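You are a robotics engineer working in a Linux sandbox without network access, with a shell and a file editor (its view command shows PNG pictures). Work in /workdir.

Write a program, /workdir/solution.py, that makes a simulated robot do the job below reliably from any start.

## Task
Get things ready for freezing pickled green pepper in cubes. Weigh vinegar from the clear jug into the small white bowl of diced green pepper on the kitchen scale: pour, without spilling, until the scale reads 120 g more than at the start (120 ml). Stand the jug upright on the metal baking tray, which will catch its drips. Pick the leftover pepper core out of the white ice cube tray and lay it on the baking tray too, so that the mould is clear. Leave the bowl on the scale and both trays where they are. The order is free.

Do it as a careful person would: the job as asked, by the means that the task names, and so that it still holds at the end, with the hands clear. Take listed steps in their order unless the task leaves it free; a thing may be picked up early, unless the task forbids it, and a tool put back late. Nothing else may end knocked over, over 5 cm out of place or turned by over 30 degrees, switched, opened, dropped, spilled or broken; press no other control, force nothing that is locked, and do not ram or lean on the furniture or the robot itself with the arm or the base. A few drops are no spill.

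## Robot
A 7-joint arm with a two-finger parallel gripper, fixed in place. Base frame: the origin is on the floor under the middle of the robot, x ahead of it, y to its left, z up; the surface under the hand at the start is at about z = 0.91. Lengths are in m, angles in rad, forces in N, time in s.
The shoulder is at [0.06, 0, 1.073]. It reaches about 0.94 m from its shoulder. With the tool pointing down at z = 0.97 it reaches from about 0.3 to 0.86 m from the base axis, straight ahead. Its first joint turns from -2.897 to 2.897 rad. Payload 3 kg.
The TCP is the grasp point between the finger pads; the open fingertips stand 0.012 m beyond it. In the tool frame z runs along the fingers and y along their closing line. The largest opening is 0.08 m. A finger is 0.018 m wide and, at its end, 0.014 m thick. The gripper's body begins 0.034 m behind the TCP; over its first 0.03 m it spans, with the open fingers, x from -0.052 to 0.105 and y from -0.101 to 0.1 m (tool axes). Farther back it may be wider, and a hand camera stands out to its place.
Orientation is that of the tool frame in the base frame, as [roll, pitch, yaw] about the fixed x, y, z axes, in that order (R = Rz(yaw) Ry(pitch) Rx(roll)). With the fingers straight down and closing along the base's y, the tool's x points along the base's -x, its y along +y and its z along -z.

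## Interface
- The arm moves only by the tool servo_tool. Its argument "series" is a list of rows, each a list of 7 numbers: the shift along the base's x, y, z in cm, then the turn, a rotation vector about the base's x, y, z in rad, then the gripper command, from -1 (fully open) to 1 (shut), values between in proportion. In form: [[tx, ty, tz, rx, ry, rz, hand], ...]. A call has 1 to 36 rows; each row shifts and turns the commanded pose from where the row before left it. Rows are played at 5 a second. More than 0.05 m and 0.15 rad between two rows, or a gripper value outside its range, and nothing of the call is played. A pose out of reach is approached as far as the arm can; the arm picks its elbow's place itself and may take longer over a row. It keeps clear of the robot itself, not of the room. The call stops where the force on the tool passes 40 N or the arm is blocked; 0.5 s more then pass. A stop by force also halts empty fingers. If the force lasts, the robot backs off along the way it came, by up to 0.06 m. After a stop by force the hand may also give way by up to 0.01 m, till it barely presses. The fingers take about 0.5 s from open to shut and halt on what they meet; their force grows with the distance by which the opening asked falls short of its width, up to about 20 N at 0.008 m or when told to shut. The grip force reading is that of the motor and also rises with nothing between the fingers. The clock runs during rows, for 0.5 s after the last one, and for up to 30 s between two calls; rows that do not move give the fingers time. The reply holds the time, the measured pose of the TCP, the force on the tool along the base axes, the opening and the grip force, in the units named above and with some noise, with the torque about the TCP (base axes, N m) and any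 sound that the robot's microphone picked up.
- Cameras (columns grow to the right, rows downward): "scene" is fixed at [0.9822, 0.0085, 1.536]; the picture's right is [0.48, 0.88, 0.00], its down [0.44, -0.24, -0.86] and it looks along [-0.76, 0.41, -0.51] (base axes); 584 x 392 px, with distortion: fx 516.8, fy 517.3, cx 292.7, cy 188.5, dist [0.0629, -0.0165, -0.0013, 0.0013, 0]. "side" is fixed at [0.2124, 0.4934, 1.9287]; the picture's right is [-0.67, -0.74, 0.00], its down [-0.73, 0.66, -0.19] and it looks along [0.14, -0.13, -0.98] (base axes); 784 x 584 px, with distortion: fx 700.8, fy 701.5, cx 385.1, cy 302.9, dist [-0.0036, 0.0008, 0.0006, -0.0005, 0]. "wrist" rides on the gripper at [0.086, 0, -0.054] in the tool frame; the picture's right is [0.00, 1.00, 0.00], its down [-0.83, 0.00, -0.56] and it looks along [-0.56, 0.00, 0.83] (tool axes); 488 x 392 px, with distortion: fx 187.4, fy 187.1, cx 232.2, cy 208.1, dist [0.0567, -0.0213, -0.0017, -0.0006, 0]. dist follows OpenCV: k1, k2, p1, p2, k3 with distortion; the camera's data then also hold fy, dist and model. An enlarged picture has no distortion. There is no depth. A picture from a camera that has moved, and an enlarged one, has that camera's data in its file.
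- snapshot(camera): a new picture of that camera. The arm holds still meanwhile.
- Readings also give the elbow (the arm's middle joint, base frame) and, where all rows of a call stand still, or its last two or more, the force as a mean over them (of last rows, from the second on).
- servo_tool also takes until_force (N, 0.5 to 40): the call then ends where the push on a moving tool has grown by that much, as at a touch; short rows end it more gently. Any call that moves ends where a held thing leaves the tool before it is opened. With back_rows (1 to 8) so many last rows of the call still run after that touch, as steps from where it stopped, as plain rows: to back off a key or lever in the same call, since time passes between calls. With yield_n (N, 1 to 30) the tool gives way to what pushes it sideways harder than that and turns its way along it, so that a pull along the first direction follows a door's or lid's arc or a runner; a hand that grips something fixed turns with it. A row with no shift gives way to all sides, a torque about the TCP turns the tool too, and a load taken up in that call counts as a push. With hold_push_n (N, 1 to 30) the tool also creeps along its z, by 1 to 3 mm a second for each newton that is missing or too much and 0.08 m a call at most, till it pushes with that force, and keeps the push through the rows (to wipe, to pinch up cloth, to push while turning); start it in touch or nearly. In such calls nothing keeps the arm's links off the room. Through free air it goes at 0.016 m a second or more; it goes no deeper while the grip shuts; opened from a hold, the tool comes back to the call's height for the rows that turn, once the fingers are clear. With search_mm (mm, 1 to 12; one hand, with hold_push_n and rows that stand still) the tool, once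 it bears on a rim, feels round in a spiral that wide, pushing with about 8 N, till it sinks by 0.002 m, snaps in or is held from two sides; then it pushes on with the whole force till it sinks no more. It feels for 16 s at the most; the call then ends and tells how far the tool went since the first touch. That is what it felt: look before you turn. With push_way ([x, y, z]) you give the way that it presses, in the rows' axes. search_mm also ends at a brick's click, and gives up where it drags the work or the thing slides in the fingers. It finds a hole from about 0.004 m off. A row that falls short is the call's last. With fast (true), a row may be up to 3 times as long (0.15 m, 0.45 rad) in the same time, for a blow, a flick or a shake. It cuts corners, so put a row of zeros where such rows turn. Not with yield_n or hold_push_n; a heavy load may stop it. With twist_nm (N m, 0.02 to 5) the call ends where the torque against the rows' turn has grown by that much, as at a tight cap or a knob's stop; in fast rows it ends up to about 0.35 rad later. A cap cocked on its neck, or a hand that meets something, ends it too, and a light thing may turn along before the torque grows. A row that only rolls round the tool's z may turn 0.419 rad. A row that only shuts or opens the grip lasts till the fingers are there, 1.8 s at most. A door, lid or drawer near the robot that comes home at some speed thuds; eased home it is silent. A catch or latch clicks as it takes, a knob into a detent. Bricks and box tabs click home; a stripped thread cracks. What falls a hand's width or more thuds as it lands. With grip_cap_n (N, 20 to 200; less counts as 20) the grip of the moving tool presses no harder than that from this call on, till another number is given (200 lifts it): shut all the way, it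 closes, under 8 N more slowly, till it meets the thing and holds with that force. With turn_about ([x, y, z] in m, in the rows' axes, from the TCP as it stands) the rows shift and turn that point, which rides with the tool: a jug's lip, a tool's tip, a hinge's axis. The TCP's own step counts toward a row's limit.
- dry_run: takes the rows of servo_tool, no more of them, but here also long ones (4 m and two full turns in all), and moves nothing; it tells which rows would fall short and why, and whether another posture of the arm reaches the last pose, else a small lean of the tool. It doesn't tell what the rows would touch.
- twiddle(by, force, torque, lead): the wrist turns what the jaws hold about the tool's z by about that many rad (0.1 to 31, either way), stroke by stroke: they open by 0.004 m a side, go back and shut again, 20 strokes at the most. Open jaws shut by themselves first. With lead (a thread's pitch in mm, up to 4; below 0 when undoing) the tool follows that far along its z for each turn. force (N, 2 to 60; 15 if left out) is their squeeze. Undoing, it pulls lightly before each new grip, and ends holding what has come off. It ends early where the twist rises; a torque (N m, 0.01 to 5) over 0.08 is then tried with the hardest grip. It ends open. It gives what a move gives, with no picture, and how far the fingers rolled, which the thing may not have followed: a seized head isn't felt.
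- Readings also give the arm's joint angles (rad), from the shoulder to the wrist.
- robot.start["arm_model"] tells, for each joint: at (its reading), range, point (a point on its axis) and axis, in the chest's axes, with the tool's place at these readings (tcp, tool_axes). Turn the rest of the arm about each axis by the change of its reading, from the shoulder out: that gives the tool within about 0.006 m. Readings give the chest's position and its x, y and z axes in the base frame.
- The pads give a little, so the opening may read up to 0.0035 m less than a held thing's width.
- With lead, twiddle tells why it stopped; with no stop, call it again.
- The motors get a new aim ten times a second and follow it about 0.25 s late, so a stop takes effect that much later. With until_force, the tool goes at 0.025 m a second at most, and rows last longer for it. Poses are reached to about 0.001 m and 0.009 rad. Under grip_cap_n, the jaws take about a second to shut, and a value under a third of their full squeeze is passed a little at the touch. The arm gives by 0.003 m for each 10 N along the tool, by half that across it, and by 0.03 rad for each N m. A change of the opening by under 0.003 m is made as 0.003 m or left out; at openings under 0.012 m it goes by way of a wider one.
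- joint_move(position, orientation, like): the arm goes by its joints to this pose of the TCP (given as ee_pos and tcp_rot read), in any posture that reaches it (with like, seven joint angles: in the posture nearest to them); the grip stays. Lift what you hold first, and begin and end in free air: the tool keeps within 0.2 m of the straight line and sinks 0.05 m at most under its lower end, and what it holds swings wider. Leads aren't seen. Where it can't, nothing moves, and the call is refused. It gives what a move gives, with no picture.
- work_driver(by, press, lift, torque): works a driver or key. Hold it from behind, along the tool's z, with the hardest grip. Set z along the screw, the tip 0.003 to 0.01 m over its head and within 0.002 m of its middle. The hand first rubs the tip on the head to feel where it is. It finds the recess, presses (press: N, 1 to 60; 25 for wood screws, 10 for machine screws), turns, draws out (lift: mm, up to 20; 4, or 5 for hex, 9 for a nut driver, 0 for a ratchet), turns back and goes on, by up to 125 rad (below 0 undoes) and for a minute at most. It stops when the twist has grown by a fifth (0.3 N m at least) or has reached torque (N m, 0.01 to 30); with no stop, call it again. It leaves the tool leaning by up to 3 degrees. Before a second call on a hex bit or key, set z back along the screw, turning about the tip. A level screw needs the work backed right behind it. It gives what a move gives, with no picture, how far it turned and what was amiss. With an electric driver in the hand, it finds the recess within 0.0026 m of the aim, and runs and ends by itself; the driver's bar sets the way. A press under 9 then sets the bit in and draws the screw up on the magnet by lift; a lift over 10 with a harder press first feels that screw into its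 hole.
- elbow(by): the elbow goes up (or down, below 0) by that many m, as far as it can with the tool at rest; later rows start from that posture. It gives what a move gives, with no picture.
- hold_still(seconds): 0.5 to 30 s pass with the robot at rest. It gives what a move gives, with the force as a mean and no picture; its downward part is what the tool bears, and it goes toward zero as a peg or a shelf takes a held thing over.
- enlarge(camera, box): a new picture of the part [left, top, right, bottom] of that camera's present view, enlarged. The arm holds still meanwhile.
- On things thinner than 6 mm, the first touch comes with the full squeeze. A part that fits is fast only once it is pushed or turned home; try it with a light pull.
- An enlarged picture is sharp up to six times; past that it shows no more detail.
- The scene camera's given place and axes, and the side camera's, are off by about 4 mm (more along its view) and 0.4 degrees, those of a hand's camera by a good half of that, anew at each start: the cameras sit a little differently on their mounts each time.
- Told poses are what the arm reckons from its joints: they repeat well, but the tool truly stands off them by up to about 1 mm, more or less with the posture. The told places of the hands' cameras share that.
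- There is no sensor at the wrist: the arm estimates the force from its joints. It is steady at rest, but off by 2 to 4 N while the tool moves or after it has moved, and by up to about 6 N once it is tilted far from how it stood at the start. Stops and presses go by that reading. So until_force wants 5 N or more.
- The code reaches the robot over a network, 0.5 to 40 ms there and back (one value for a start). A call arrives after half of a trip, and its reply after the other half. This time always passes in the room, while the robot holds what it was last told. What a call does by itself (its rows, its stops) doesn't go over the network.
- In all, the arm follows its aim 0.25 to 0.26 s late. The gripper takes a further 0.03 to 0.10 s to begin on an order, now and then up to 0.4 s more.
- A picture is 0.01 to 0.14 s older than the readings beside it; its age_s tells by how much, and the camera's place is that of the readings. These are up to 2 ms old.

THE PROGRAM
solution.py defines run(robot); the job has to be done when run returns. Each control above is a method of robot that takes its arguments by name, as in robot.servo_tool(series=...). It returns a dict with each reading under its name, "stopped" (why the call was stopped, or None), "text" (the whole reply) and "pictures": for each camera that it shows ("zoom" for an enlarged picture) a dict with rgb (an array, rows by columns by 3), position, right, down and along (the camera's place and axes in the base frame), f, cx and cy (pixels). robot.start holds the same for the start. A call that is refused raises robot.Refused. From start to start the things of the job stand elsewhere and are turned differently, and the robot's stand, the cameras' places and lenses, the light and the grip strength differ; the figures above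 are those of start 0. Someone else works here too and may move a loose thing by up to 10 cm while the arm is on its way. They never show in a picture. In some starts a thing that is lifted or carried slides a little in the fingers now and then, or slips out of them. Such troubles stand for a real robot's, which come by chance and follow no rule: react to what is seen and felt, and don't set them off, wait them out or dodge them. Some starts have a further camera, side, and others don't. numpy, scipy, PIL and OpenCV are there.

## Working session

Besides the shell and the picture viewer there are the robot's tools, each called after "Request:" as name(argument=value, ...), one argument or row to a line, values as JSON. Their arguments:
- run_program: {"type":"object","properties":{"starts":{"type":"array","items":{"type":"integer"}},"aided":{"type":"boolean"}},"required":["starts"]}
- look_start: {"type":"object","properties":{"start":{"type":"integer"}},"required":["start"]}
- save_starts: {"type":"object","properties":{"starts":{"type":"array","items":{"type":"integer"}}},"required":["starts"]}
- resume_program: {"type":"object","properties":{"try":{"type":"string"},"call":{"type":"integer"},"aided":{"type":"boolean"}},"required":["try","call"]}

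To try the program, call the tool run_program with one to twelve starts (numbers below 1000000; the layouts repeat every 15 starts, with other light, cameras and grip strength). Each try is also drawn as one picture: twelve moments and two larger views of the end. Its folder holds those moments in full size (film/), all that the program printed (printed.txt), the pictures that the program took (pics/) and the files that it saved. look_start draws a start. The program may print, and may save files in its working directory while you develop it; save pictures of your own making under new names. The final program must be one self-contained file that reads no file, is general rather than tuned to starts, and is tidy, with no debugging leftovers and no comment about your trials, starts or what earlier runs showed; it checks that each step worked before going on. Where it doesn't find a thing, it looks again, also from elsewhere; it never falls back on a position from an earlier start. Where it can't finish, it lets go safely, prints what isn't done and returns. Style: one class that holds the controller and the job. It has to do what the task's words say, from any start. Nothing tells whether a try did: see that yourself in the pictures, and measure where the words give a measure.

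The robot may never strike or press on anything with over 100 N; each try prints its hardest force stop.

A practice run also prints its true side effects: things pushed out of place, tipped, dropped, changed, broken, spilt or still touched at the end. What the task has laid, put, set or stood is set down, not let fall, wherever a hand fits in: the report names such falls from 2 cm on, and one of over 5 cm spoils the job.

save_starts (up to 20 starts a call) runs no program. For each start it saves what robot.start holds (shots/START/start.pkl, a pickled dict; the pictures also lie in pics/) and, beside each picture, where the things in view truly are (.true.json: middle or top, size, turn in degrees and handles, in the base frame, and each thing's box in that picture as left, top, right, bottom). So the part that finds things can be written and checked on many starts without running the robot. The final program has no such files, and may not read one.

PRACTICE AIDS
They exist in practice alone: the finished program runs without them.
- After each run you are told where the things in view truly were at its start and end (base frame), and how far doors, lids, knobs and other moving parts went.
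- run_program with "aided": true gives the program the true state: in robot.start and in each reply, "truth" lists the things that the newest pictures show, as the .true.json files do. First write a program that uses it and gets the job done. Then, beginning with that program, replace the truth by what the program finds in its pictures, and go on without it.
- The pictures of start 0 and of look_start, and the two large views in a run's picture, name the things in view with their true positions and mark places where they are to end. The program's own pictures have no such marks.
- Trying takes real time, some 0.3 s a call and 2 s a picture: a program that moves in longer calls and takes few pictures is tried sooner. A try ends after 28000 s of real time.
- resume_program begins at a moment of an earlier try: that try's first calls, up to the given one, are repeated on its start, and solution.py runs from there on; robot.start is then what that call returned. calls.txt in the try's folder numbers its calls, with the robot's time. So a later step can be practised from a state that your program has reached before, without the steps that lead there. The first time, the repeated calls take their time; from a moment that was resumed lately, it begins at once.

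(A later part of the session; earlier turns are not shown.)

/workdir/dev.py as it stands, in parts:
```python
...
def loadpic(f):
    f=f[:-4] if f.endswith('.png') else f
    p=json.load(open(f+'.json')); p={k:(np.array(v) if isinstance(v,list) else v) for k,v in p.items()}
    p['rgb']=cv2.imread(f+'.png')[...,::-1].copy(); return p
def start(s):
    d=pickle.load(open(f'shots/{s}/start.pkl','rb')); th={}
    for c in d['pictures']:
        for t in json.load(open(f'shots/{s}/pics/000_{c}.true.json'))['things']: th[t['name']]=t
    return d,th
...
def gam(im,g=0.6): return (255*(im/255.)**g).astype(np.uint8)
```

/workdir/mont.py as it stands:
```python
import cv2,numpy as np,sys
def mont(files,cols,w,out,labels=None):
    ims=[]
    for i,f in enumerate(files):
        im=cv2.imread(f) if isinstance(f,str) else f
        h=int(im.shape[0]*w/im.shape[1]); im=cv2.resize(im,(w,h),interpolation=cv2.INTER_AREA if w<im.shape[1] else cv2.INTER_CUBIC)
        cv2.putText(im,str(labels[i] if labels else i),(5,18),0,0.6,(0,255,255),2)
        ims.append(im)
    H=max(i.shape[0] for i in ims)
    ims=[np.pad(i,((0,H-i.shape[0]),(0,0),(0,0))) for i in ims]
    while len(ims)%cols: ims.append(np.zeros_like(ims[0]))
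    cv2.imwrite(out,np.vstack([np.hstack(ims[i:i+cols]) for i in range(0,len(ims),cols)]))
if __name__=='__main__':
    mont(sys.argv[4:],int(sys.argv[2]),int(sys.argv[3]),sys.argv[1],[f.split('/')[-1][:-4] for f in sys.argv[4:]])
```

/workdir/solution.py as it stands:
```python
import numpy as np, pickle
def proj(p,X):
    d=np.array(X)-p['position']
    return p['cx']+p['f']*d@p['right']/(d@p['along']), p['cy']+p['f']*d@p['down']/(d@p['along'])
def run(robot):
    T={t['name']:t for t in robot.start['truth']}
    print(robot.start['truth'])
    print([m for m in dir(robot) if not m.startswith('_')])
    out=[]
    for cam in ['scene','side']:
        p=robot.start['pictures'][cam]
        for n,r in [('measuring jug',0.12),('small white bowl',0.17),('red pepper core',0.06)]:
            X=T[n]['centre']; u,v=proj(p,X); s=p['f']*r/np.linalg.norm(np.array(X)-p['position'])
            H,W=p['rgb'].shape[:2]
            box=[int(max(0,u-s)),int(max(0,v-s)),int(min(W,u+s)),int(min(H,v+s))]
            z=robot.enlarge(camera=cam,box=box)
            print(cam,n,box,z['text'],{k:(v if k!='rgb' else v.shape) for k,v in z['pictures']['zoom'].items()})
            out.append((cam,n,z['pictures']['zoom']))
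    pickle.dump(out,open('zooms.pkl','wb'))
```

View /workdir/v/a.png

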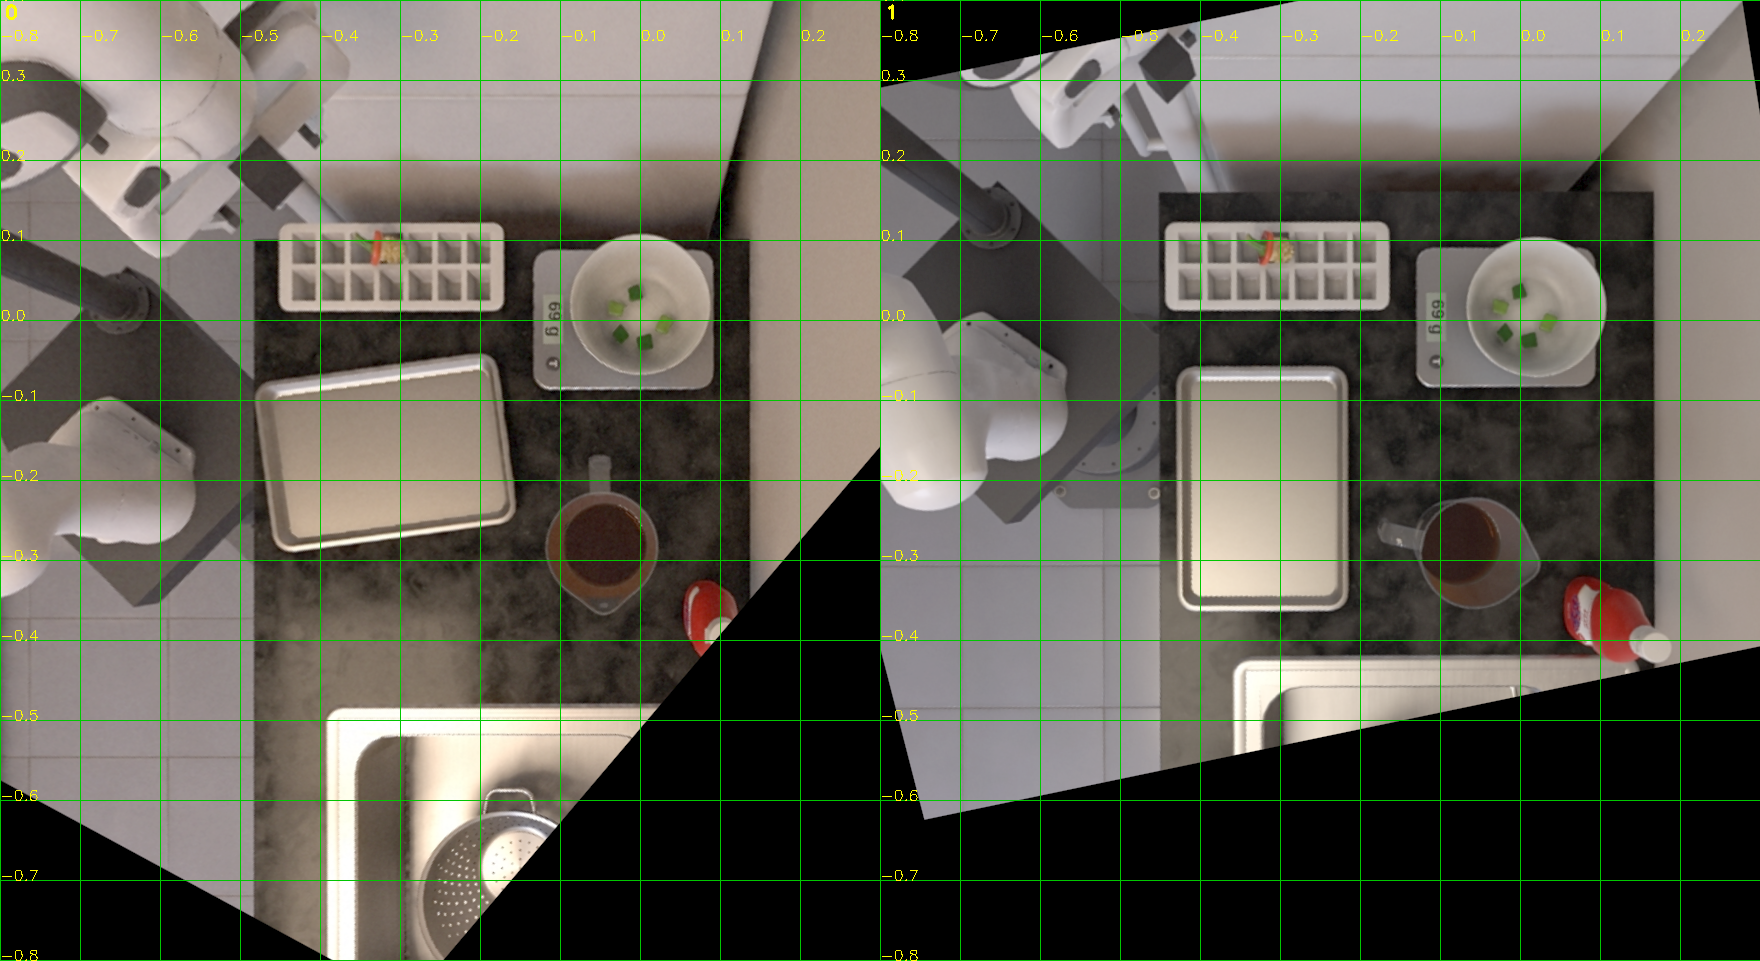

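```bash
cd /workdir; cat > base.py <<'E'
import numpy as np, pickle, cv2
from scipy.spatial.transform import Rotation as Rot
def rz(a): return Rot.from_rotvec([0,0,a]).as_matrix()
def ry(a): return Rot.from_rotvec([0,a,0]).as_matrix()
def rx(a): return Rot.from_rotvec([a,0,0]).as_matrix()
DOWN=np.diag([-1.,1,-1])
def project(p,X):
    d=np.asarray(X,float)-p['position']
    z=d@p['along']; z=np.where(z>1e-3,z,1e-3); x=d@p['right']/z; y=d@p['down']/z
    if 'dist' in p:
        k1,k2,p1,p2,k3=p['dist']; r=np.minimum(x*x+y*y,2.8); g=1+k1*r+k2*r*r+k3*r**3
        x,y=x*g+2*p1*x*y+p2*(r+2*x*x),y*g+p1*(r+2*y*y)+2*p2*x*y
    return np.stack([p['cx']+p['f']*x,p['cy']+p.get('fy',p['f'])*y],-1)
class B:
    def __init__(s,robot):
        s.r=robot; s.last=robot.start; s.hand=-1; s.cams=dict(robot.start['pictures'])
        s.T={t['name']:t for t in robot.start.get('truth',[])}
    def pose(s): return np.array(s.last['ee_pos']),Rot.from_euler('xyz',s.last['tcp_rot']).as_matrix()
    def rows(s,rows,**k):
        for i in range(0,len(rows),36):
            s.last=s.r.servo_tool(series=[[float(x) for x in r] for r in rows[i:i+36]],**k)
            if s.last['stopped']: print('STOP',s.last['stopped']); break
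        return s.last
    def move(s,p=None,R=None,v=0.04,w=0.13,**k):
        p0,R0=s.pose(); p=p0 if p is None else np.array(p); R=R0 if R is None else R
        rv=Rot.from_matrix(R@R0.T).as_rotvec()
        n=int(max(np.linalg.norm(p-p0)/v,np.linalg.norm(rv)/w))+1
        return s.rows([[*(100*(p-p0)/n),*(rv/n),s.hand]]*n,**k)
    def grip(s,h,**k):
        s.hand=h; return s.rows([[0]*6+[h]]*3,**k)
    def snap(s,cam):
        r=s.r.snapshot(camera=cam); s.cams[cam]=r['pictures'][cam]
        for t in r.get('truth',[]): s.T[t['name']]=t
        return s.cams[cam]
    def zoom(s,cam,X,r):
        p=dict(s.cams[cam])
        if cam=='wrist':
            t,R=s.pose(); p.update(position=t+R@[0.086,0,-0.054],right=R[:,1],down=R@[-0.826,0,-0.564],along=R@[-0.564,0,0.826])
        u,v=project(p,X); h=p['f']*r/np.linalg.norm(np.array(X)-p['position']); H,W=p['rgb'].shape[:2]
        z=s.r.enlarge(camera=cam,box=[int(max(0,u-h)),int(max(0,v-h)),int(min(W,u+h)),int(min(H,v+h))])
        for t in z.get('truth',[]): s.T[t['name']]=t
        return z['pictures']['zoom']
    def say(s,m=''):
        l=s.last; print(m,'t',l['clock'],'p',l['ee_pos'],'F',l['force'],'M',l['moment'],'w',l['width'],'g',l['gripper_force'],'q',l['joint angles'])
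E
cat > exp.py <<'E'
def run(robot):
    b=B(robot); J=b.T['measuring jug']; c=np.array(J['centre']); a=np.radians(J['yaw']); H=rz(a)
    print(J)
    # jug frame: +x toward handle
    def look(cam,tgt,yaw):
        d=tgt-cam; pitch=np.arctan2(np.hypot(*d[:2]),-d[2]); az=np.arctan2(d[1],d[0]) if yaw is None else yaw
        R=rz(az)@ry(-(pitch-np.radians(34.3)))@DOWN
        b.move(cam-R@[0.086,0,-0.054],R); b.say(); print(b.last['text'] if _[0] else ''); _[0]=0
        b.zoom('wrist',tgt,0.115)
    _=[1]
    look(c+H@[0.001,0,0.3],c,a+np.pi)
    look(c+H@[0.25,0,0.15],c,None)
    look(c+H@[0.0,0.27,0.15],c,None) if 0 else None
    look(c+H@[0.03,-0.27,0.13],c,None)
    look(c+H@[0.03,-0.28,0.2],c,None)
E
cat base.py exp.py > solution.py
```

```text
(no output)
```

Request:
run_program(
  starts=[13],
  aided=true,
)

```text
start 13: the program ran to its end; ended at 10 s after 8 calls; force stops 0; side effects: none; picture: runs/003_start13/film.png
truly, at the start (base frame, m): measuring jug middle [0.596, 0.296, 0.982], turned -148.0 degrees; small white bowl middle [0.472, 0.557, 0.961], turned 135.0 degrees; tray top [0.395, 0.182, 0.914], turned 135.0 degrees; red pepper core middle [0.198, 0.394, 0.958], turned -140.0 degrees; ice cube tray middle [0.218, 0.387, 0.926], turned -135.0 degrees; freezer door middle [-0.198, 0.62, 1.265], turned to 0.0 degrees (shut 0.0, open 112.0)
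truly, at the end (base frame, m): measuring jug middle [0.596, 0.296, 0.982], turned -148.0 degrees; small white bowl middle [0.472, 0.557, 0.961], turned 135.0 degrees; tray top [0.395, 0.182, 0.914], turned 135.0 degrees; red pepper core middle [0.198, 0.394, 0.958], turned -140.0 degrees; kitchen scale tare button middle [0.436, 0.443, 0.929], slid to -0.0 (shut 0.0, open 0.002); green pepper chunk middle [0.47, 0.526, 0.935], turned -94.0 degrees; green pepper chunk middle [0.498, 0.54, 0.935], turned -37.0 degrees; green pepper chunk middle [0.444, 0.544, 0.935], turned -149.0 degrees; green pepper chunk middle [0.499, 0.572, 0.935], turned 23.0 degrees; kitchen scale middle [0.458, 0.543, 0.919], turned -45.0 degrees; green pepper chunk middle [0.447, 0.573, 0.935], turned 152.0 degrees; dish soap flip lid middle [0.783, 0.359, 1.129], turned to -0.0 degrees (shut 0.0, open 150.0); dish soap middle [0.783, 0.359, 1.016], turned -45.0 degrees; ice cube tray middle [0.218, 0.387, 0.926], turned -135.0 degrees; baking tray middle [0.395, 0.182, 0.919], turned 135.0 degrees
truly, parts that move: freezer door turns from 0 (shut) to 112 (open) degrees: 0 at the start, 0 to 0 on the way, 0 at the end; dish soap flip lid turns from 0 (shut) to 150 (open) degrees: -0 at the start, -0 to -0 on the way, -0 at the end; kitchen scale tare button slides from 0 (shut) to 2 (open) mm: -0 at the start, -0 to -0 on the way, -0 at the end; top sink unit drawer slides from 0 (shut) to 475 (open) mm: 0 at the start, 0 to 0 on the way, 0 at the end
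{'name': 'measuring jug', 'centre': [0.596, 0.296, 0.982], 'size': [0.173, 0.12, 0.145], 'yaw': -148.0, 'tilt': 0, 'foot_top_z': [0.91, 1.055], 'handles': [[0.529, 0.253, 0.99]]}
 t 3.7 p [0.5674, 0.3246, 1.1955] F [-0.6, 1.7, 0.3] M [0.01, 0.04, 0.07] w 0.08 g 0.0 q [0.641, 0.829, -0.264, 0.452, 0.202, 2.402, 0.028]
clock: 3.7
ee_pos: [0.5674, 0.3246, 1.1955]
tcp_rot: [-3.124, -0.529, -2.653]
force: [-0.6, 1.7, 0.3]
moment: [0.01, 0.04, 0.07]
width: 0.08
gripper_force: 0.0
joint angles: [0.641, 0.829, -0.264, 0.452, 0.202, 2.402, 0.028]
elbow: [0.3031, 0.1541, 1.2282]
out of reach, approached as far as the arm can: row 13 (row 13: the arm is stretched; short by 0.023 m and 0.035 rad)
joints allow a turn about the tool's z of: [2.094, -3.84]
chest position: [-0.0001, -0.0001, 1.073]
chest axes: [[1.0, 0.0, 0.0], [0.0, 1.0, 0.0], [0.0, 0.0, 1.0]]
 t 6.2 p [0.4686, 0.2167, 1.1189] F [-0.9, -2.0, -1.3] M [0.36, 0.06, 0.05] w 0.08 g 0.1 q [0.881, -0.534, -0.391, 2.583, -0.29, 0.641, 0.133]

 t 9.2 p [0.4899, 0.4293, 1.1083] F [-1.9, 1.1, -1.4] M [-0.06, 0.22, -0.12] w 0.08 g 0.0 q [0.756, 0.243, 0.206, 1.684, -0.559, 1.421, 2.005]

 t 10.1 p [0.4842, 0.4393, 1.1609] F [-0.4, -0.7, -0.9] M [0.05, 0.21, -0.2] w 0.08 g 0.0 q [0.714, 0.202, 0.22, 1.588, -0.382, 1.457, 1.897]
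```

```bash
cd /workdir; python3 -c "
from dev import *
mont([gam(cv2.imread(f),0.7) for f in sorted(glob.glob('runs/003_start13/pics/*zoom.png'))],2,800,'v/a.png')"; cat runs/003_start13/pics/002_zoom.json; ls runs/003_start13/pics
```

```text
{"position": [0.5275, 0.3026, 1.2846], "right": [-0.4762, 0.8793, -0.0134], "down": [0.8768, 0.476, 0.0683], "along": [0.0664, 0.0207, -0.9976], "f": 535.4, "cx": 305.9, "cy": 134.0, "age_s": 0.028}000_scene.json
000_scene.png
000_side.json
000_side.png
000_wrist.json
000_wrist.png
002_zoom.json
002_zoom.png
005_zoom.json
005_zoom.png
007_zoom.json
007_zoom.png
009_zoom.json
009_zoom.png
```

View /workdir/v/a.png

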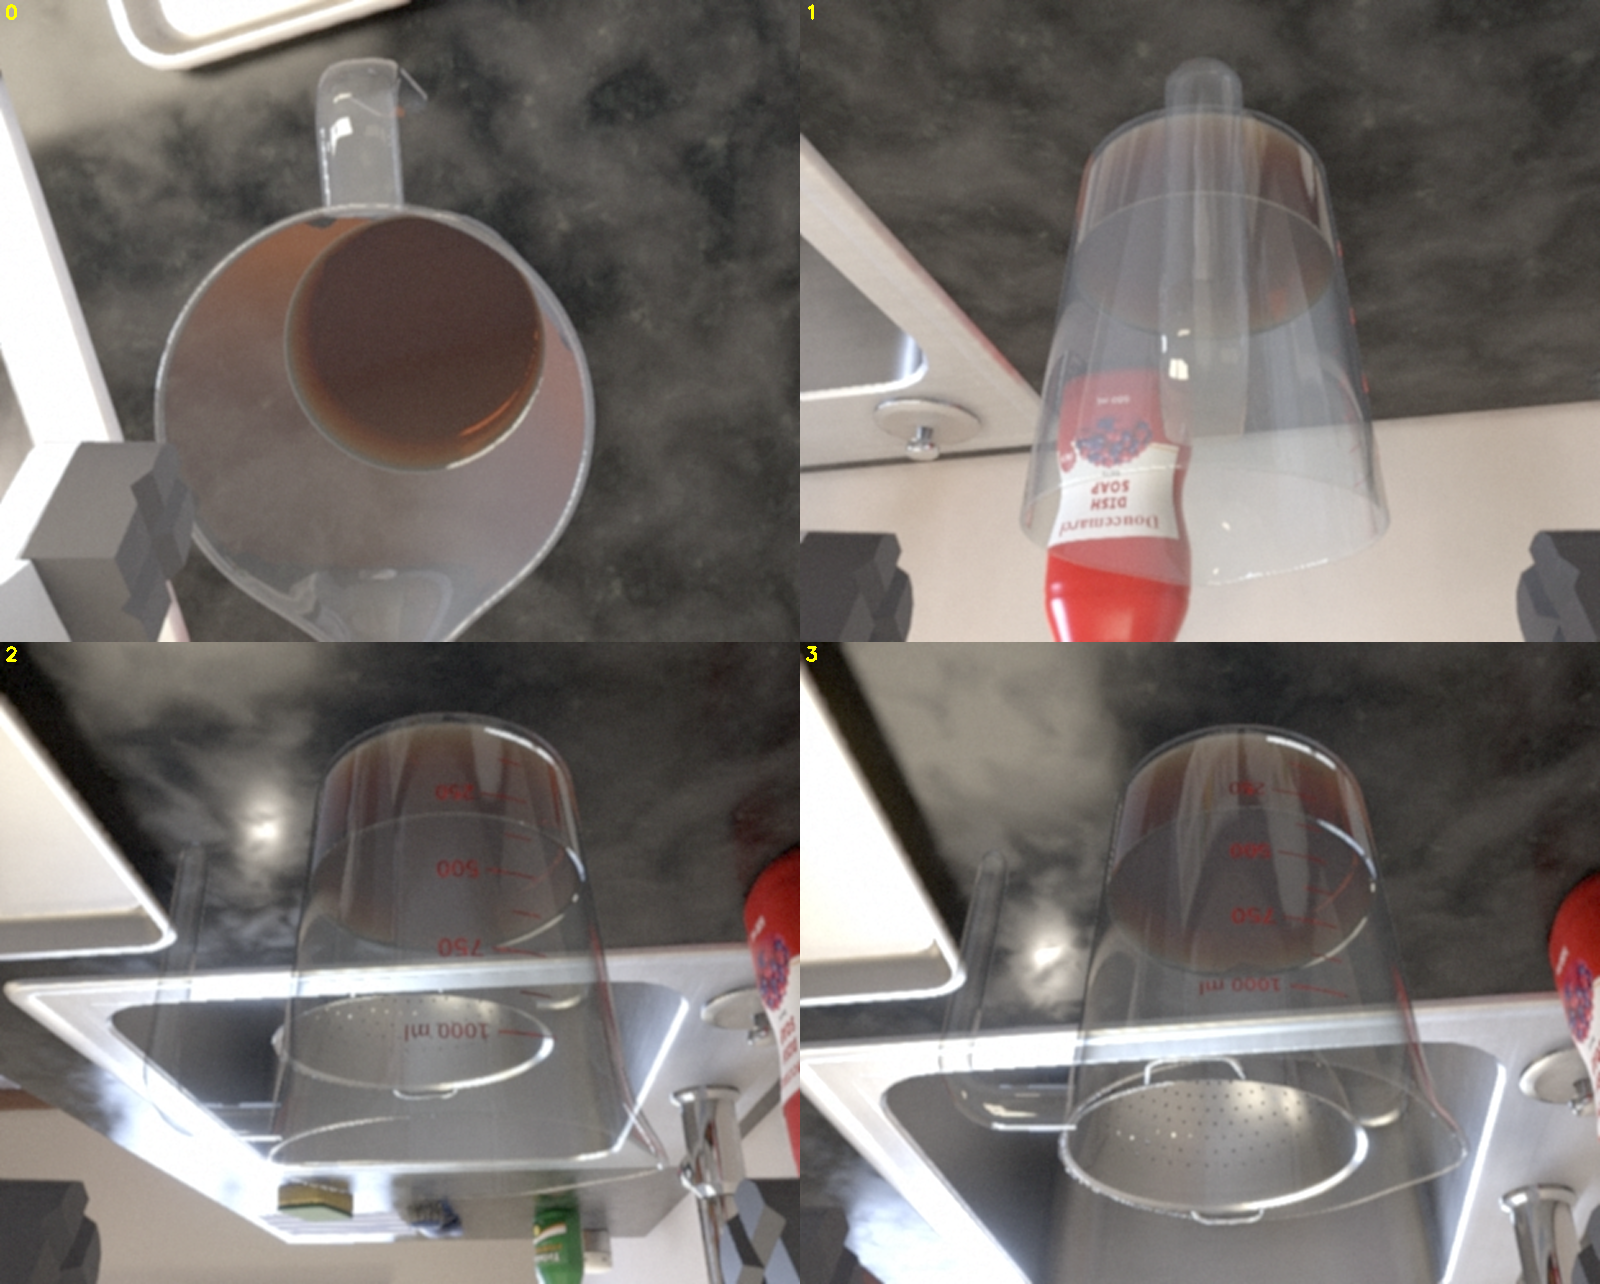

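```bash
cd /workdir; cat >> dev.py <<'E'
def planeview(p,o,a,b,ar,br,res,step=0.01,g=0.7):
    u,v=np.meshgrid(np.arange(ar[0],ar[1],res),np.arange(br[1],br[0],-res))
    X=o+u[...,None]*a+v[...,None]*b
    q=project(p,X).astype(np.float32)
    im=gam(cv2.remap(p['rgb'],q[...,0],q[...,1],cv2.INTER_CUBIC),g)[...,::-1].copy(); ov=im.copy()
    if step:
      for k in range(int(ar[0]/step)-1,int(ar[1]/step)+1):
        x=int(round((k*step-ar[0])/res)); cv2.line(ov,(x,0),(x,3000),(0,255,0),1)
        if k%2==0: cv2.putText(im,str(int(round(k*step*1000))),(x-8,im.shape[0]-5),0,0.4,(0,255,255))
      for k in range(int(br[0]/step)-1,int(br[1]/step)+1):
        y=int(round((br[1]-k*step)/res)); cv2.line(ov,(0,y),(3000,y),(0,255,0),1)
        if k%2==0: cv2.putText(im,str(int(round(k*step*1000))),(0,y+4),0,0.4,(0,255,255))
    return cv2.addWeighted(im,0.8,ov,0.2,0)
E
python3 -c "
from dev import *
a=np.radians(-147.7);h=np.array([np.cos(a),np.sin(a),0]);s=np.array([-h[1],h[0],0]);z=np.array([0,0,1.])
o=np.array([0.596,0.296,0.91])
P=[loadpic('runs/003_start13/pics/%03d_zoom'%i) for i in (2,5,7,9)]
Q=loadpic('runs/002_start12/pics/001_zoom');a2=np.radians(-161);h2=np.array([np.cos(a2),np.sin(a2),0])
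ims=[planeview(P[0],o+0.144*z,h,s,(-0.1,0.1),(-0.08,0.08),0.00025),planeview(P[2],o,h,z,(-0.1,0.1),(0,0.16),0.00025),planeview(P[3],o,h,z,(-0.1,0.1),(0,0.16),0.00025),planeview(Q,np.array([0.677,0.342,0.91]),h2,z,(-0.1,0.1),(0,0.16),0.00025)]
mont(ims,2,800,'v/a.png')"
```

```text
(no output)
```

View /workdir/v/a.png

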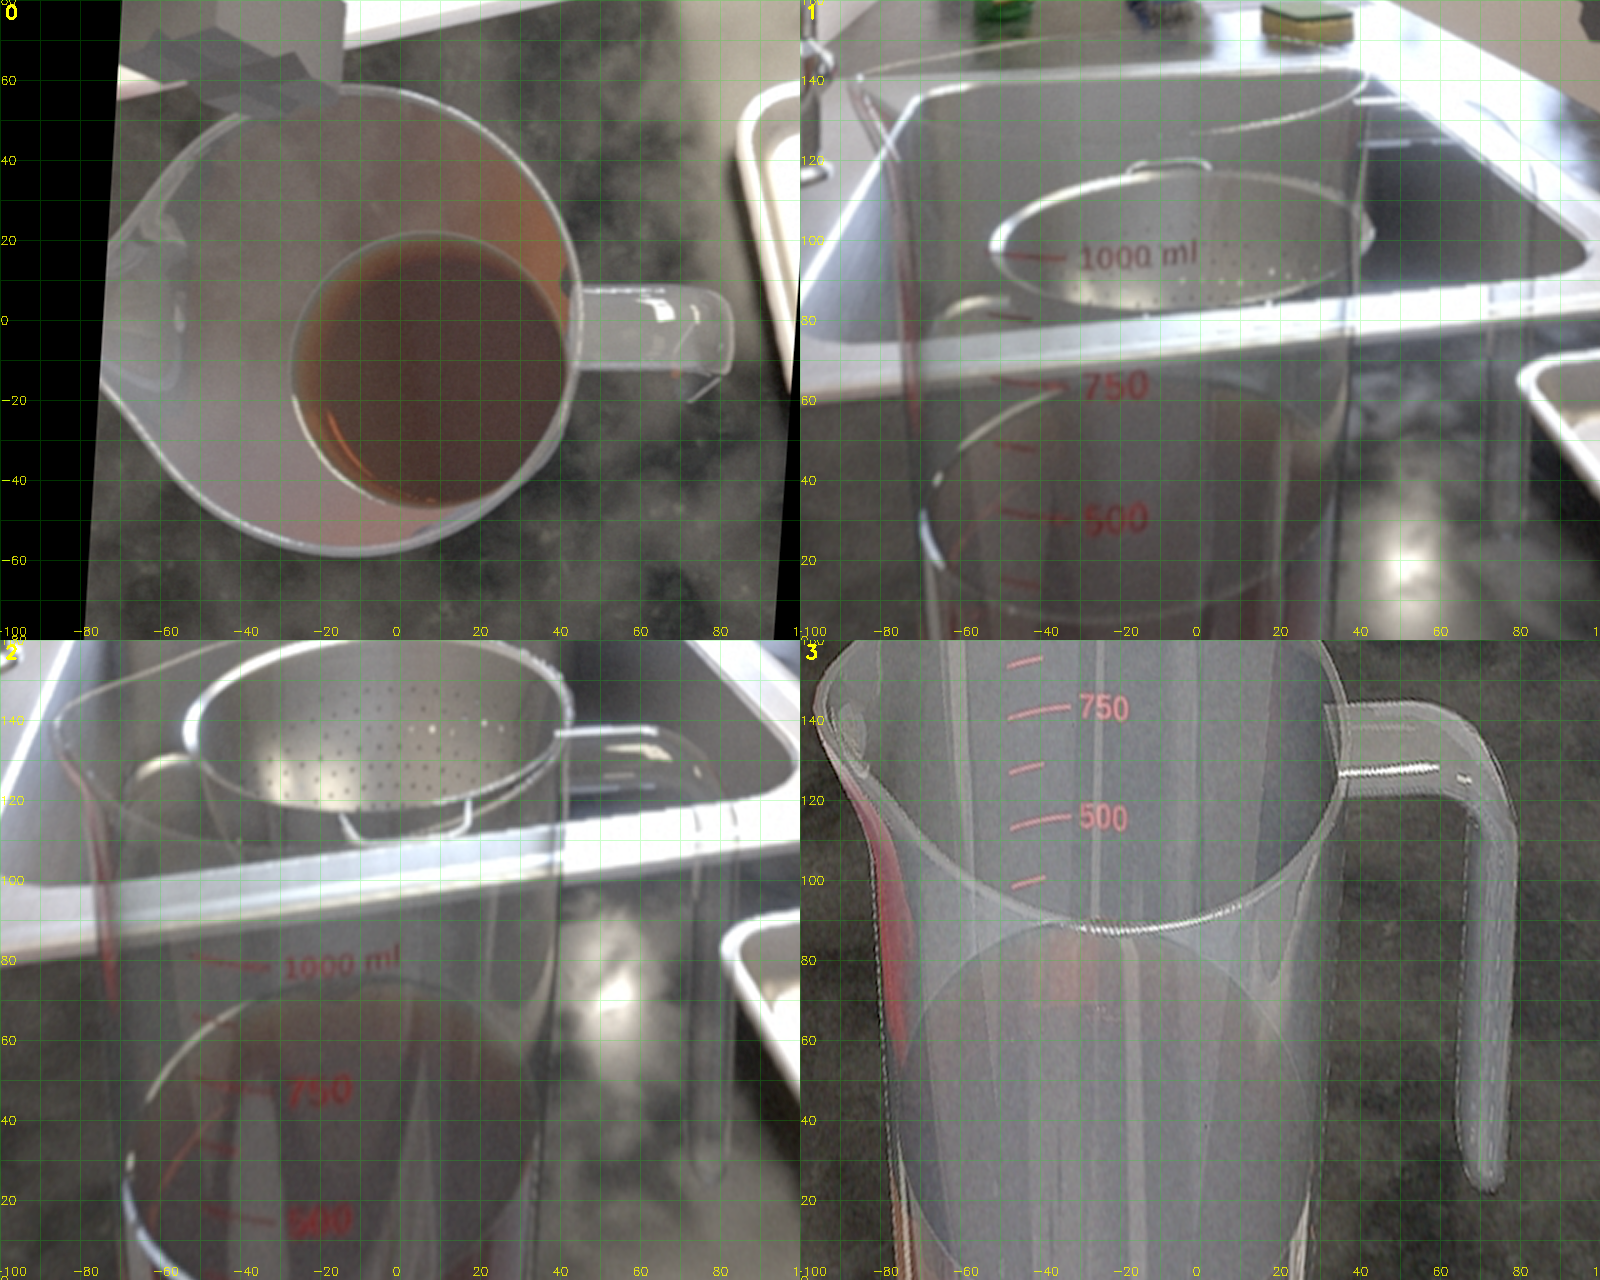

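```bash
cd /workdir; cat > exp.py <<'E'
def run(robot):
    b=B(robot)
    for pitch,gx,gz in [(0,0.093,0.108),(0,0.075,0.129),(40,0.091,0.123),(75,0.094,0.09)]:
        b.snap('scene'); J=b.T['measuring jug']; a=np.radians(J['yaw']); H=rz(a); c=np.array([*J['centre'][:2],0.91])+H@[-0.0135,0,0]
        R=rz(a+np.pi)@ry(-np.radians(pitch))@DOWN; g=c+H@[gx,0,gz]
        if pitch==0 and gz<0.12: g=c+H@[gx,0,0.118]
        b.hand=-0.3
        b.move(g-R[:,2]*0.08,R); b.move(g,R,v=0.015); b.say('at')
        b.grip(1); b.say('shut')
        b.move(g+[0,0,0.03],v=0.005); b.say('up')
        for k in range(2):
            b.last=robot.hold_still(seconds=4); b.say('held')
            b.snap('scene'); print(pitch,gx,gz,b.T['measuring jug'])
        b.zoom('scene',g,0.12); b.snap('wrist')
        b.move(g,v=0.005); b.say('down'); b.grip(-0.3); b.move(g-R[:,2]*0.08,v=0.02)
E
cat base.py exp.py > solution.py
```

```text
(no output)
```

Request:
run_program(
  starts=[12],
  aided=true,
)

```text
start 12: the program ran to its end; ended at 84 s after 56 calls; force stops 0; side effects: none; picture: runs/004_start12/film.png
truly, at the start (base frame, m): measuring jug middle [0.677, 0.342, 0.982], turned -161.0 degrees; small white bowl middle [0.477, 0.633, 0.961], turned 135.0 degrees; tray top [0.431, 0.18, 0.914], turned -124.0 degrees; red pepper core middle [0.203, 0.47, 0.958], turned -140.0 degrees; baking tray middle [0.431, 0.18, 0.919], turned -124.0 degrees; dish soap flip lid middle [0.788, 0.435, 1.129], turned to -0.0 degrees (shut 0.0, open 150.0)
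truly, at the end (base frame, m): measuring jug middle [0.666, 0.34, 0.982], turned -161.0 degrees; small white bowl middle [0.477, 0.633, 0.961], turned 135.0 degrees; tray top [0.436, 0.186, 0.914], turned -125.0 degrees; red pepper core middle [0.203, 0.47, 0.958], turned -140.0 degrees; baking tray middle [0.436, 0.186, 0.919], turned -125.0 degrees; kitchen scale tare button middle [0.441, 0.519, 0.929], slid to -0.0 (shut 0.0, open 0.002); dish soap middle [0.788, 0.435, 1.016], turned -45.0 degrees; green pepper chunk middle [0.475, 0.602, 0.935], turned -94.0 degrees; dish soap flip lid middle [0.788, 0.435, 1.129], turned to -0.0 degrees (shut 0.0, open 150.0); green pepper chunk middle [0.502, 0.616, 0.935], turned -37.0 degrees; kitchen scale middle [0.463, 0.619, 0.919], turned -45.0 degrees; green pepper chunk middle [0.449, 0.62, 0.935], turned -149.0 degrees; ice cube tray middle [0.223, 0.463, 0.926], turned -135.0 degrees; plug middle [0.857, 0.305, 0.926], turned -45.0 degrees; green pepper chunk middle [0.504, 0.648, 0.935], turned 23.0 degrees; green pepper chunk middle [0.452, 0.649, 0.935], turned 152.0 degrees
truly, parts that move: dish soap flip lid turns from 0 (shut) to 150 (open) degrees: -0 at the start, -0 to -0 on the way, -0 at the end; kitchen scale tare button slides from 0 (shut) to 2 (open) mm: -0 at the start, -0 to -0 on the way, -0 at the end; tap spout turns from 0 (shut) to 60 (open) degrees: 0 at the start, 0 to 0 on the way, 0 at the end
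-0.39, 0.09] w 0.0519 g 0.0 q [0.295, 0.103, 0.157, 2.274, -0.88, 0.112, 0.958]
shut t 45.6 p [0.5943, 0.315, 1.0329] F [-0.9, -1.6, 1.1] M [0.1, -0.53, 0.11] w 0.0219 g 21.1 q [0.295, 0.103, 0.157, 2.276, -0.878, 0.11, 0.958]
up t 47.5 p [0.5956, 0.315, 1.0628] F [-0.1, -1.2, -1.9] M [0.07, 0.05, -0.01] w 0.0219 g 21.0 q [0.276, 0.045, 0.202, 2.281, -0.675, 0.159, 0.773]
held t 52.1 p [0.5955, 0.3149, 1.0628] F [-1.0, -1.0, -1.5] M [0.06, -0.02, 0.04] w 0.0219 g 20.8 q [0.276, 0.045, 0.201, 2.283, -0.686, 0.157, 0.784]
40 0.091 0.123 {'name': 'measuring jug', 'centre': [0.655, 0.335, 0.995], 'size': [0.173, 0.12, 0.145], 'yaw': -161.0, 'tilt': 14, 'foot_top_z': [0.904, 1.086], 'handles': [[0.583, 0.311, 1.021]]}
held t 56.6 p [0.5955, 0.3149, 1.0629] F [-0.5, 0.2, -3.7] M [0.13, -0.21, 0.11] w 0.0219 g 20.8 q [0.276, 0.045, 0.201, 2.283, -0.686, 0.157, 0.784]
40 0.091 0.123 {'name': 'measuring jug', 'centre': [0.655, 0.335, 0.995], 'size': [0.173, 0.12, 0.145], 'yaw': -161.0, 'tilt': 14, 'foot_top_z': [0.904, 1.087], 'handles': [[0.583, 0.311, 1.021]]}
down t 58.3 p [0.5937, 0.3146, 1.0348] F [-1.7, -0.9, 1.1] M [0.1, -0.29, 0.13] w 0.0219 g 21.6 q [0.298, 0.098, 0.15, 2.276, -0.911, 0.108, 0.984]
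at t 66.7 p [0.5896, 0.3121, 1.0006] F [0.4, -0.9, 3.1] M [0.0, -0.05, 0.23] w 0.052 g 0.1 q [2.227, -1.096, -1.66, 2.4, -2.787, 1.012, 1.88]
shut t 68.0 p [0.5891, 0.3123, 1.0009] F [0.0, -2.2, 6.0] M [-0.07, 0.03, 0.19] w 0.0219 g 21.1 q [2.227, -1.094, -1.66, 2.402, -2.794, 1.014, 1.881]
up t 69.7 p [0.5906, 0.3133, 1.0289] F [2.1, -2.0, -0.6] M [0.11, 0.15, 0.44] w 0.0219 g 21.1 q [2.199, -1.077, -1.597, 2.396, -2.728, 0.993, 1.847]
held t 74.2 p [0.5903, 0.3128, 1.0294] F [0.9, -2.2, 1.0] M [0.04, 0.2, 0.35] w 0.0218 g 20.7 q [2.197, -1.077, -1.595, 2.396, -2.728, 0.993, 1.847]
75 0.094 0.09 {'name': 'measuring jug', 'centre': [0.662, 0.338, 0.994], 'size': [0.173, 0.12, 0.145], 'yaw': -161.0, 'tilt': 12, 'foot_top_z': [0.905, 1.083], 'handles': [[0.589, 0.312, 1.018]]}
held t 78.7 p [0.5903, 0.3128, 1.0294] F [0.9, -2.2, 0.9] M [0.05, 0.18, 0.35] w 0.0218 g 21.4 q [2.197, -1.077, -1.595, 2.396, -2.728, 0.993, 1.847]
75 0.094 0.09 {'name': 'measuring jug', 'centre': [0.662, 0.338, 0.994], 'size': [0.173, 0.12, 0.145], 'yaw': -161.0, 'tilt': 12, 'foot_top_z': [0.905, 1.083], 'handles': [[0.589, 0.312, 1.018]]}
down t 80.5 p [0.5892, 0.3127, 1.0012] F [-2.0, -2.6, 5.6] M [-0.11, 0.02, 0.08] w 0.0219 g 21.3 q [2.229, -1.094, -1.662, 2.4, -2.798, 1.014, 1.887]
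```

```bash
cd /workdir; cut -c1-230 runs/004_start12/printed.txt | head -20;  python3 mont.py v/a.png 4 480 runs/004_start12/pics/*zoom*.png runs/004_start12/pics/0[1-9]*wrist*.png
```

```text
at t 3.7 p [0.6023, 0.3156, 1.0276] F [-0.4, 1.3, -0.6] M [-0.11, -0.06, -0.02] w 0.052 g 0.1 q [0.445, 0.278, 0.089, 1.817, -0.026, 1.047, 0.215]
shut t 5.0 p [0.6021, 0.3156, 1.0276] F [-0.8, 2.4, -0.7] M [-0.17, -0.1, 0.06] w 0.0219 g 21.4 q [0.447, 0.276, 0.089, 1.819, -0.028, 1.047, 0.215]
up t 6.9 p [0.6028, 0.3155, 1.058] F [-2.0, -0.2, -5.8] M [0.01, -0.04, -0.04] w 0.0219 g 21.0 q [0.443, 0.255, 0.091, 1.768, -0.023, 1.126, 0.211]
held t 11.4 p [0.6027, 0.3155, 1.0579] F [-2.2, -0.1, -5.1] M [0.02, -0.09, -0.03] w 0.0219 g 20.9 q [0.443, 0.253, 0.091, 1.77, -0.023, 1.122, 0.211]
0 0.093 0.108 {'name': 'measuring jug', 'centre': [0.666, 0.337, 0.995], 'size': [0.173, 0.12, 0.145], 'yaw': -161.0, 'tilt': 13, 'foot_top_z': [0.904, 1.086], 'handles': [[0.594, 0.312, 1.021]]}
held t 15.9 p [0.6027, 0.3155, 1.0579] F [-2.2, 0.0, -5.1] M [0.02, -0.11, -0.03] w 0.0219 g 21.2 q [0.443, 0.253, 0.091, 1.77, -0.023, 1.122, 0.211]
0 0.093 0.108 {'name': 'measuring jug', 'centre': [0.666, 0.337, 0.995], 'size': [0.173, 0.12, 0.145], 'yaw': -161.0, 'tilt': 13, 'foot_top_z': [0.904, 1.086], 'handles': [[0.594, 0.312, 1.021]]}
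down t 17.7 p [0.6016, 0.3164, 1.0285] F [-2.9, -1.3, -2.0] M [0.14, -0.35, -0.07] w 0.0219 g 21.0 q [0.445, 0.274, 0.093, 1.819, -0.028, 1.047, 0.216]
at t 22.9 p [0.6176, 0.3223, 1.039] F [-2.5, 0.7, -0.7] M [-0.09, -0.38, 0.21] w 0.052 g 0.0 q [0.438, 0.316, 0.098, 1.73, -0.033, 1.094, 0.215]
shut t 24.2 p [0.6176, 0.3218, 1.0388] F [-2.8, -0.2, -0.7] M [-0.19, -0.49, 0.15] w 0.0219 g 21.1 q [0.436, 0.316, 0.098, 1.733, -0.033, 1.093, 0.213]
up t 26.1 p [0.6176, 0.322, 1.071] F [-0.6, -0.5, -0.5] M [0.2, 0.04, 0.12] w 0.0218 g 20.5 q [0.436, 0.288, 0.099, 1.689, -0.035, 1.155, 0.209]
held t 30.6 p [0.6174, 0.3221, 1.0707] F [0.4, -1.1, -2.4] M [0.25, -0.04, 0.09] w 0.0219 g 21.0 q [0.436, 0.291, 0.099, 1.686, -0.031, 1.162, 0.209]
0 0.075 0.129 {'name': 'measuring jug', 'centre': [0.656, 0.335, 0.992], 'size': [0.173, 0.12, 0.145], 'yaw': -161.0, 'tilt': 10, 'foot_top_z': [0.906, 1.078], 'handles': [[0.582, 0.31, 1.013]]}
held t 35.2 p [0.6174, 0.3221, 1.0707] F [0.3, -1.1, -2.5] M [0.23, -0.04, 0.09] w 0.0219 g 20.9 q [0.436, 0.291, 0.099, 1.686, -0.031, 1.162, 0.209]
0 0.075 0.129 {'name': 'measuring jug', 'centre': [0.656, 0.335, 0.992], 'size': [0.173, 0.12, 0.145], 'yaw': -161.0, 'tilt': 10, 'foot_top_z': [0.906, 1.078], 'handles': [[0.582, 0.31, 1.013]]}
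down t 37.1 p [0.6179, 0.3222, 1.0522] F [-6.1, -2.7, 21.7] M [0.11, -0.1, -0.01] w 0.0218 g 20.3 q [0.435, 0.305, 0.101, 1.716, -0.031, 1.115, 0.208]
at t 44.1 p [0.5944, 0.3154, 1.0332] F [-1.9, -2.6, 1.6] M [0.1, -0.39, 0.09] w 0.0519 g 0.0 q [0.295, 0.103, 0.157, 2.274, -0.88, 0.112, 0.958]
shut t 45.6 p [0.5943, 0.315, 1.0329] F [-0.9, -1.6, 1.1] M [0.1, -0.53, 0.11] w 0.0219 g 21.1 q [0.295, 0.103, 0.157, 2.276, -0.878, 0.11, 0.958]
up t 47.5 p [0.5956, 0.315, 1.0628] F [-0.1, -1.2, -1.9] M [0.07, 0.05, -0.01] w 0.0219 g 21.0 q [0.276, 0.045, 0.202, 2.281, -0.675, 0.159, 0.773]
held t 52.1 p [0.5955, 0.3149, 1.0628] F [-1.0, -1.0, -1.5] M [0.06, -0.02, 0.04] w 0.0219 g 20.8 q [0.276, 0.045, 0.201, 2.283, -0.686, 0.157, 0.784]
```

View /workdir/v/a.png

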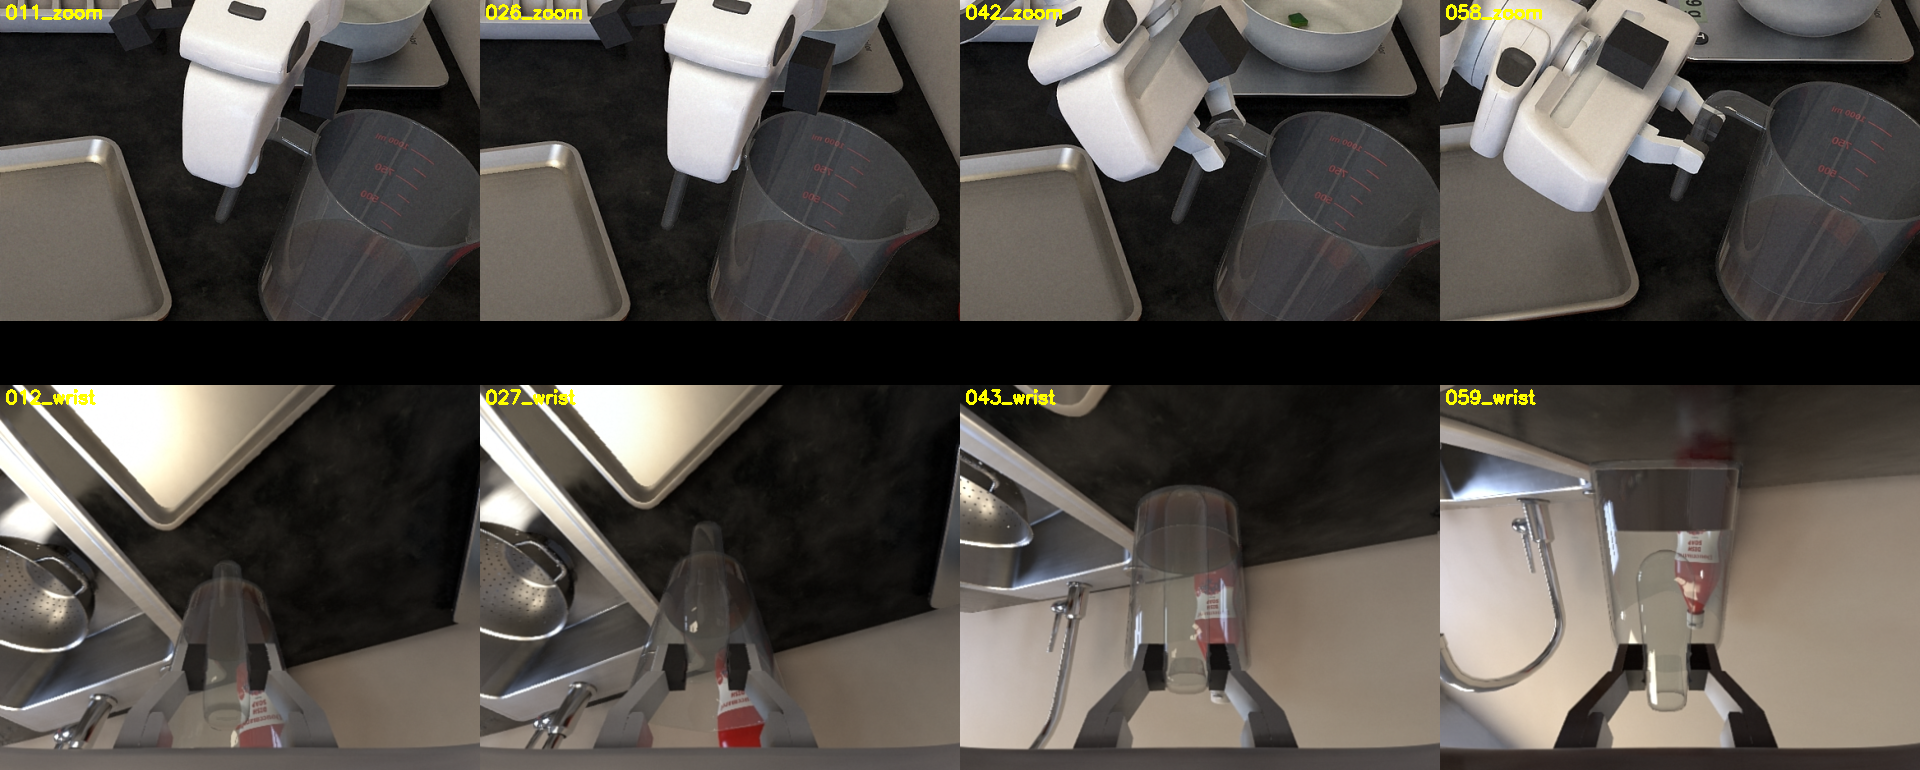

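```bash
cd /workdir; cat > exp.py <<'E'
def run(robot):
    b=B(robot)
    def J():
        b.snap('wrist'); j=b.T['measuring jug']; p,R=b.pose()
        print('   jug',j['centre'],j['yaw'],j['tilt'],'handle-tcp in tool',np.round(R.T@(j['handles'][0]-p),3)); return j
    b.snap('scene')
    for pitch,gx,gz in [(0,0.076,0.129),(0,0.088,0.124),(0,0.093,0.116),(30,0.088,0.124)]:
        b.snap('scene'); j=b.T['measuring jug']; a=np.radians(j['yaw']); H=rz(a); c=np.array([*j['centre'][:2],0.91])+H@[-0.0135,0,0]
        R=rz(a+np.pi)@ry(-np.radians(pitch))@DOWN; g=c+H@[gx,0,gz]
        b.hand=-0.3; print(pitch,gx,gz)
        b.move(g-R[:,2]*0.08,R); b.move(g,R,v=0.015)
        b.grip(1); J()
        b.move(g+[0,0,0.08],v=0.003); b.say('up'); J()
        b.last=robot.hold_still(seconds=10); j=J()
        b.zoom('scene',g,0.17)
        t=np.radians(j['tilt']); e=np.array([-gx-0.05,0,-gz]); edge=g+H@ry(-t)@e; edge[2]=0.91
        b.move(edge-H@ry(-t)@e,v=0.005); b.say('touch')
        pts=[edge-H@ry(-t*k)@e for k in np.linspace(1,0,20)]
        b.rows([[*(100*d),0,0,0,1] for d in np.diff(pts,axis=0)]); b.say('down'); J()
        b.grip(-0.3); b.move(b.pose()[0]-R[:,2]*0.08,v=0.02)
    b.snap('scene'); j=b.T['measuring jug']; a=np.radians(j['yaw']); H=rz(a); c=np.array([*j['centre'][:2],0.91])+H@[-0.0135,0,0]
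    K=rz(a+np.radians(35)); g=c+K@[0.057,0,0.127]; R=K@rz(-np.pi/2)@DOWN
    b.hand=0; b.move(g+[0,0,0.08],R); b.move(g,v=0.01); b.grip(1); b.say('rim'); J(); b.move(g+[0,0,0.06],v=0.004); J(); b.last=robot.hold_still(seconds=10); J(); b.say(); b.zoom('scene',g,0.17)
    b.move(g,v=0.004); b.grip(0)
E
cat base.py exp.py > solution.py
```

```text
(no output)
```

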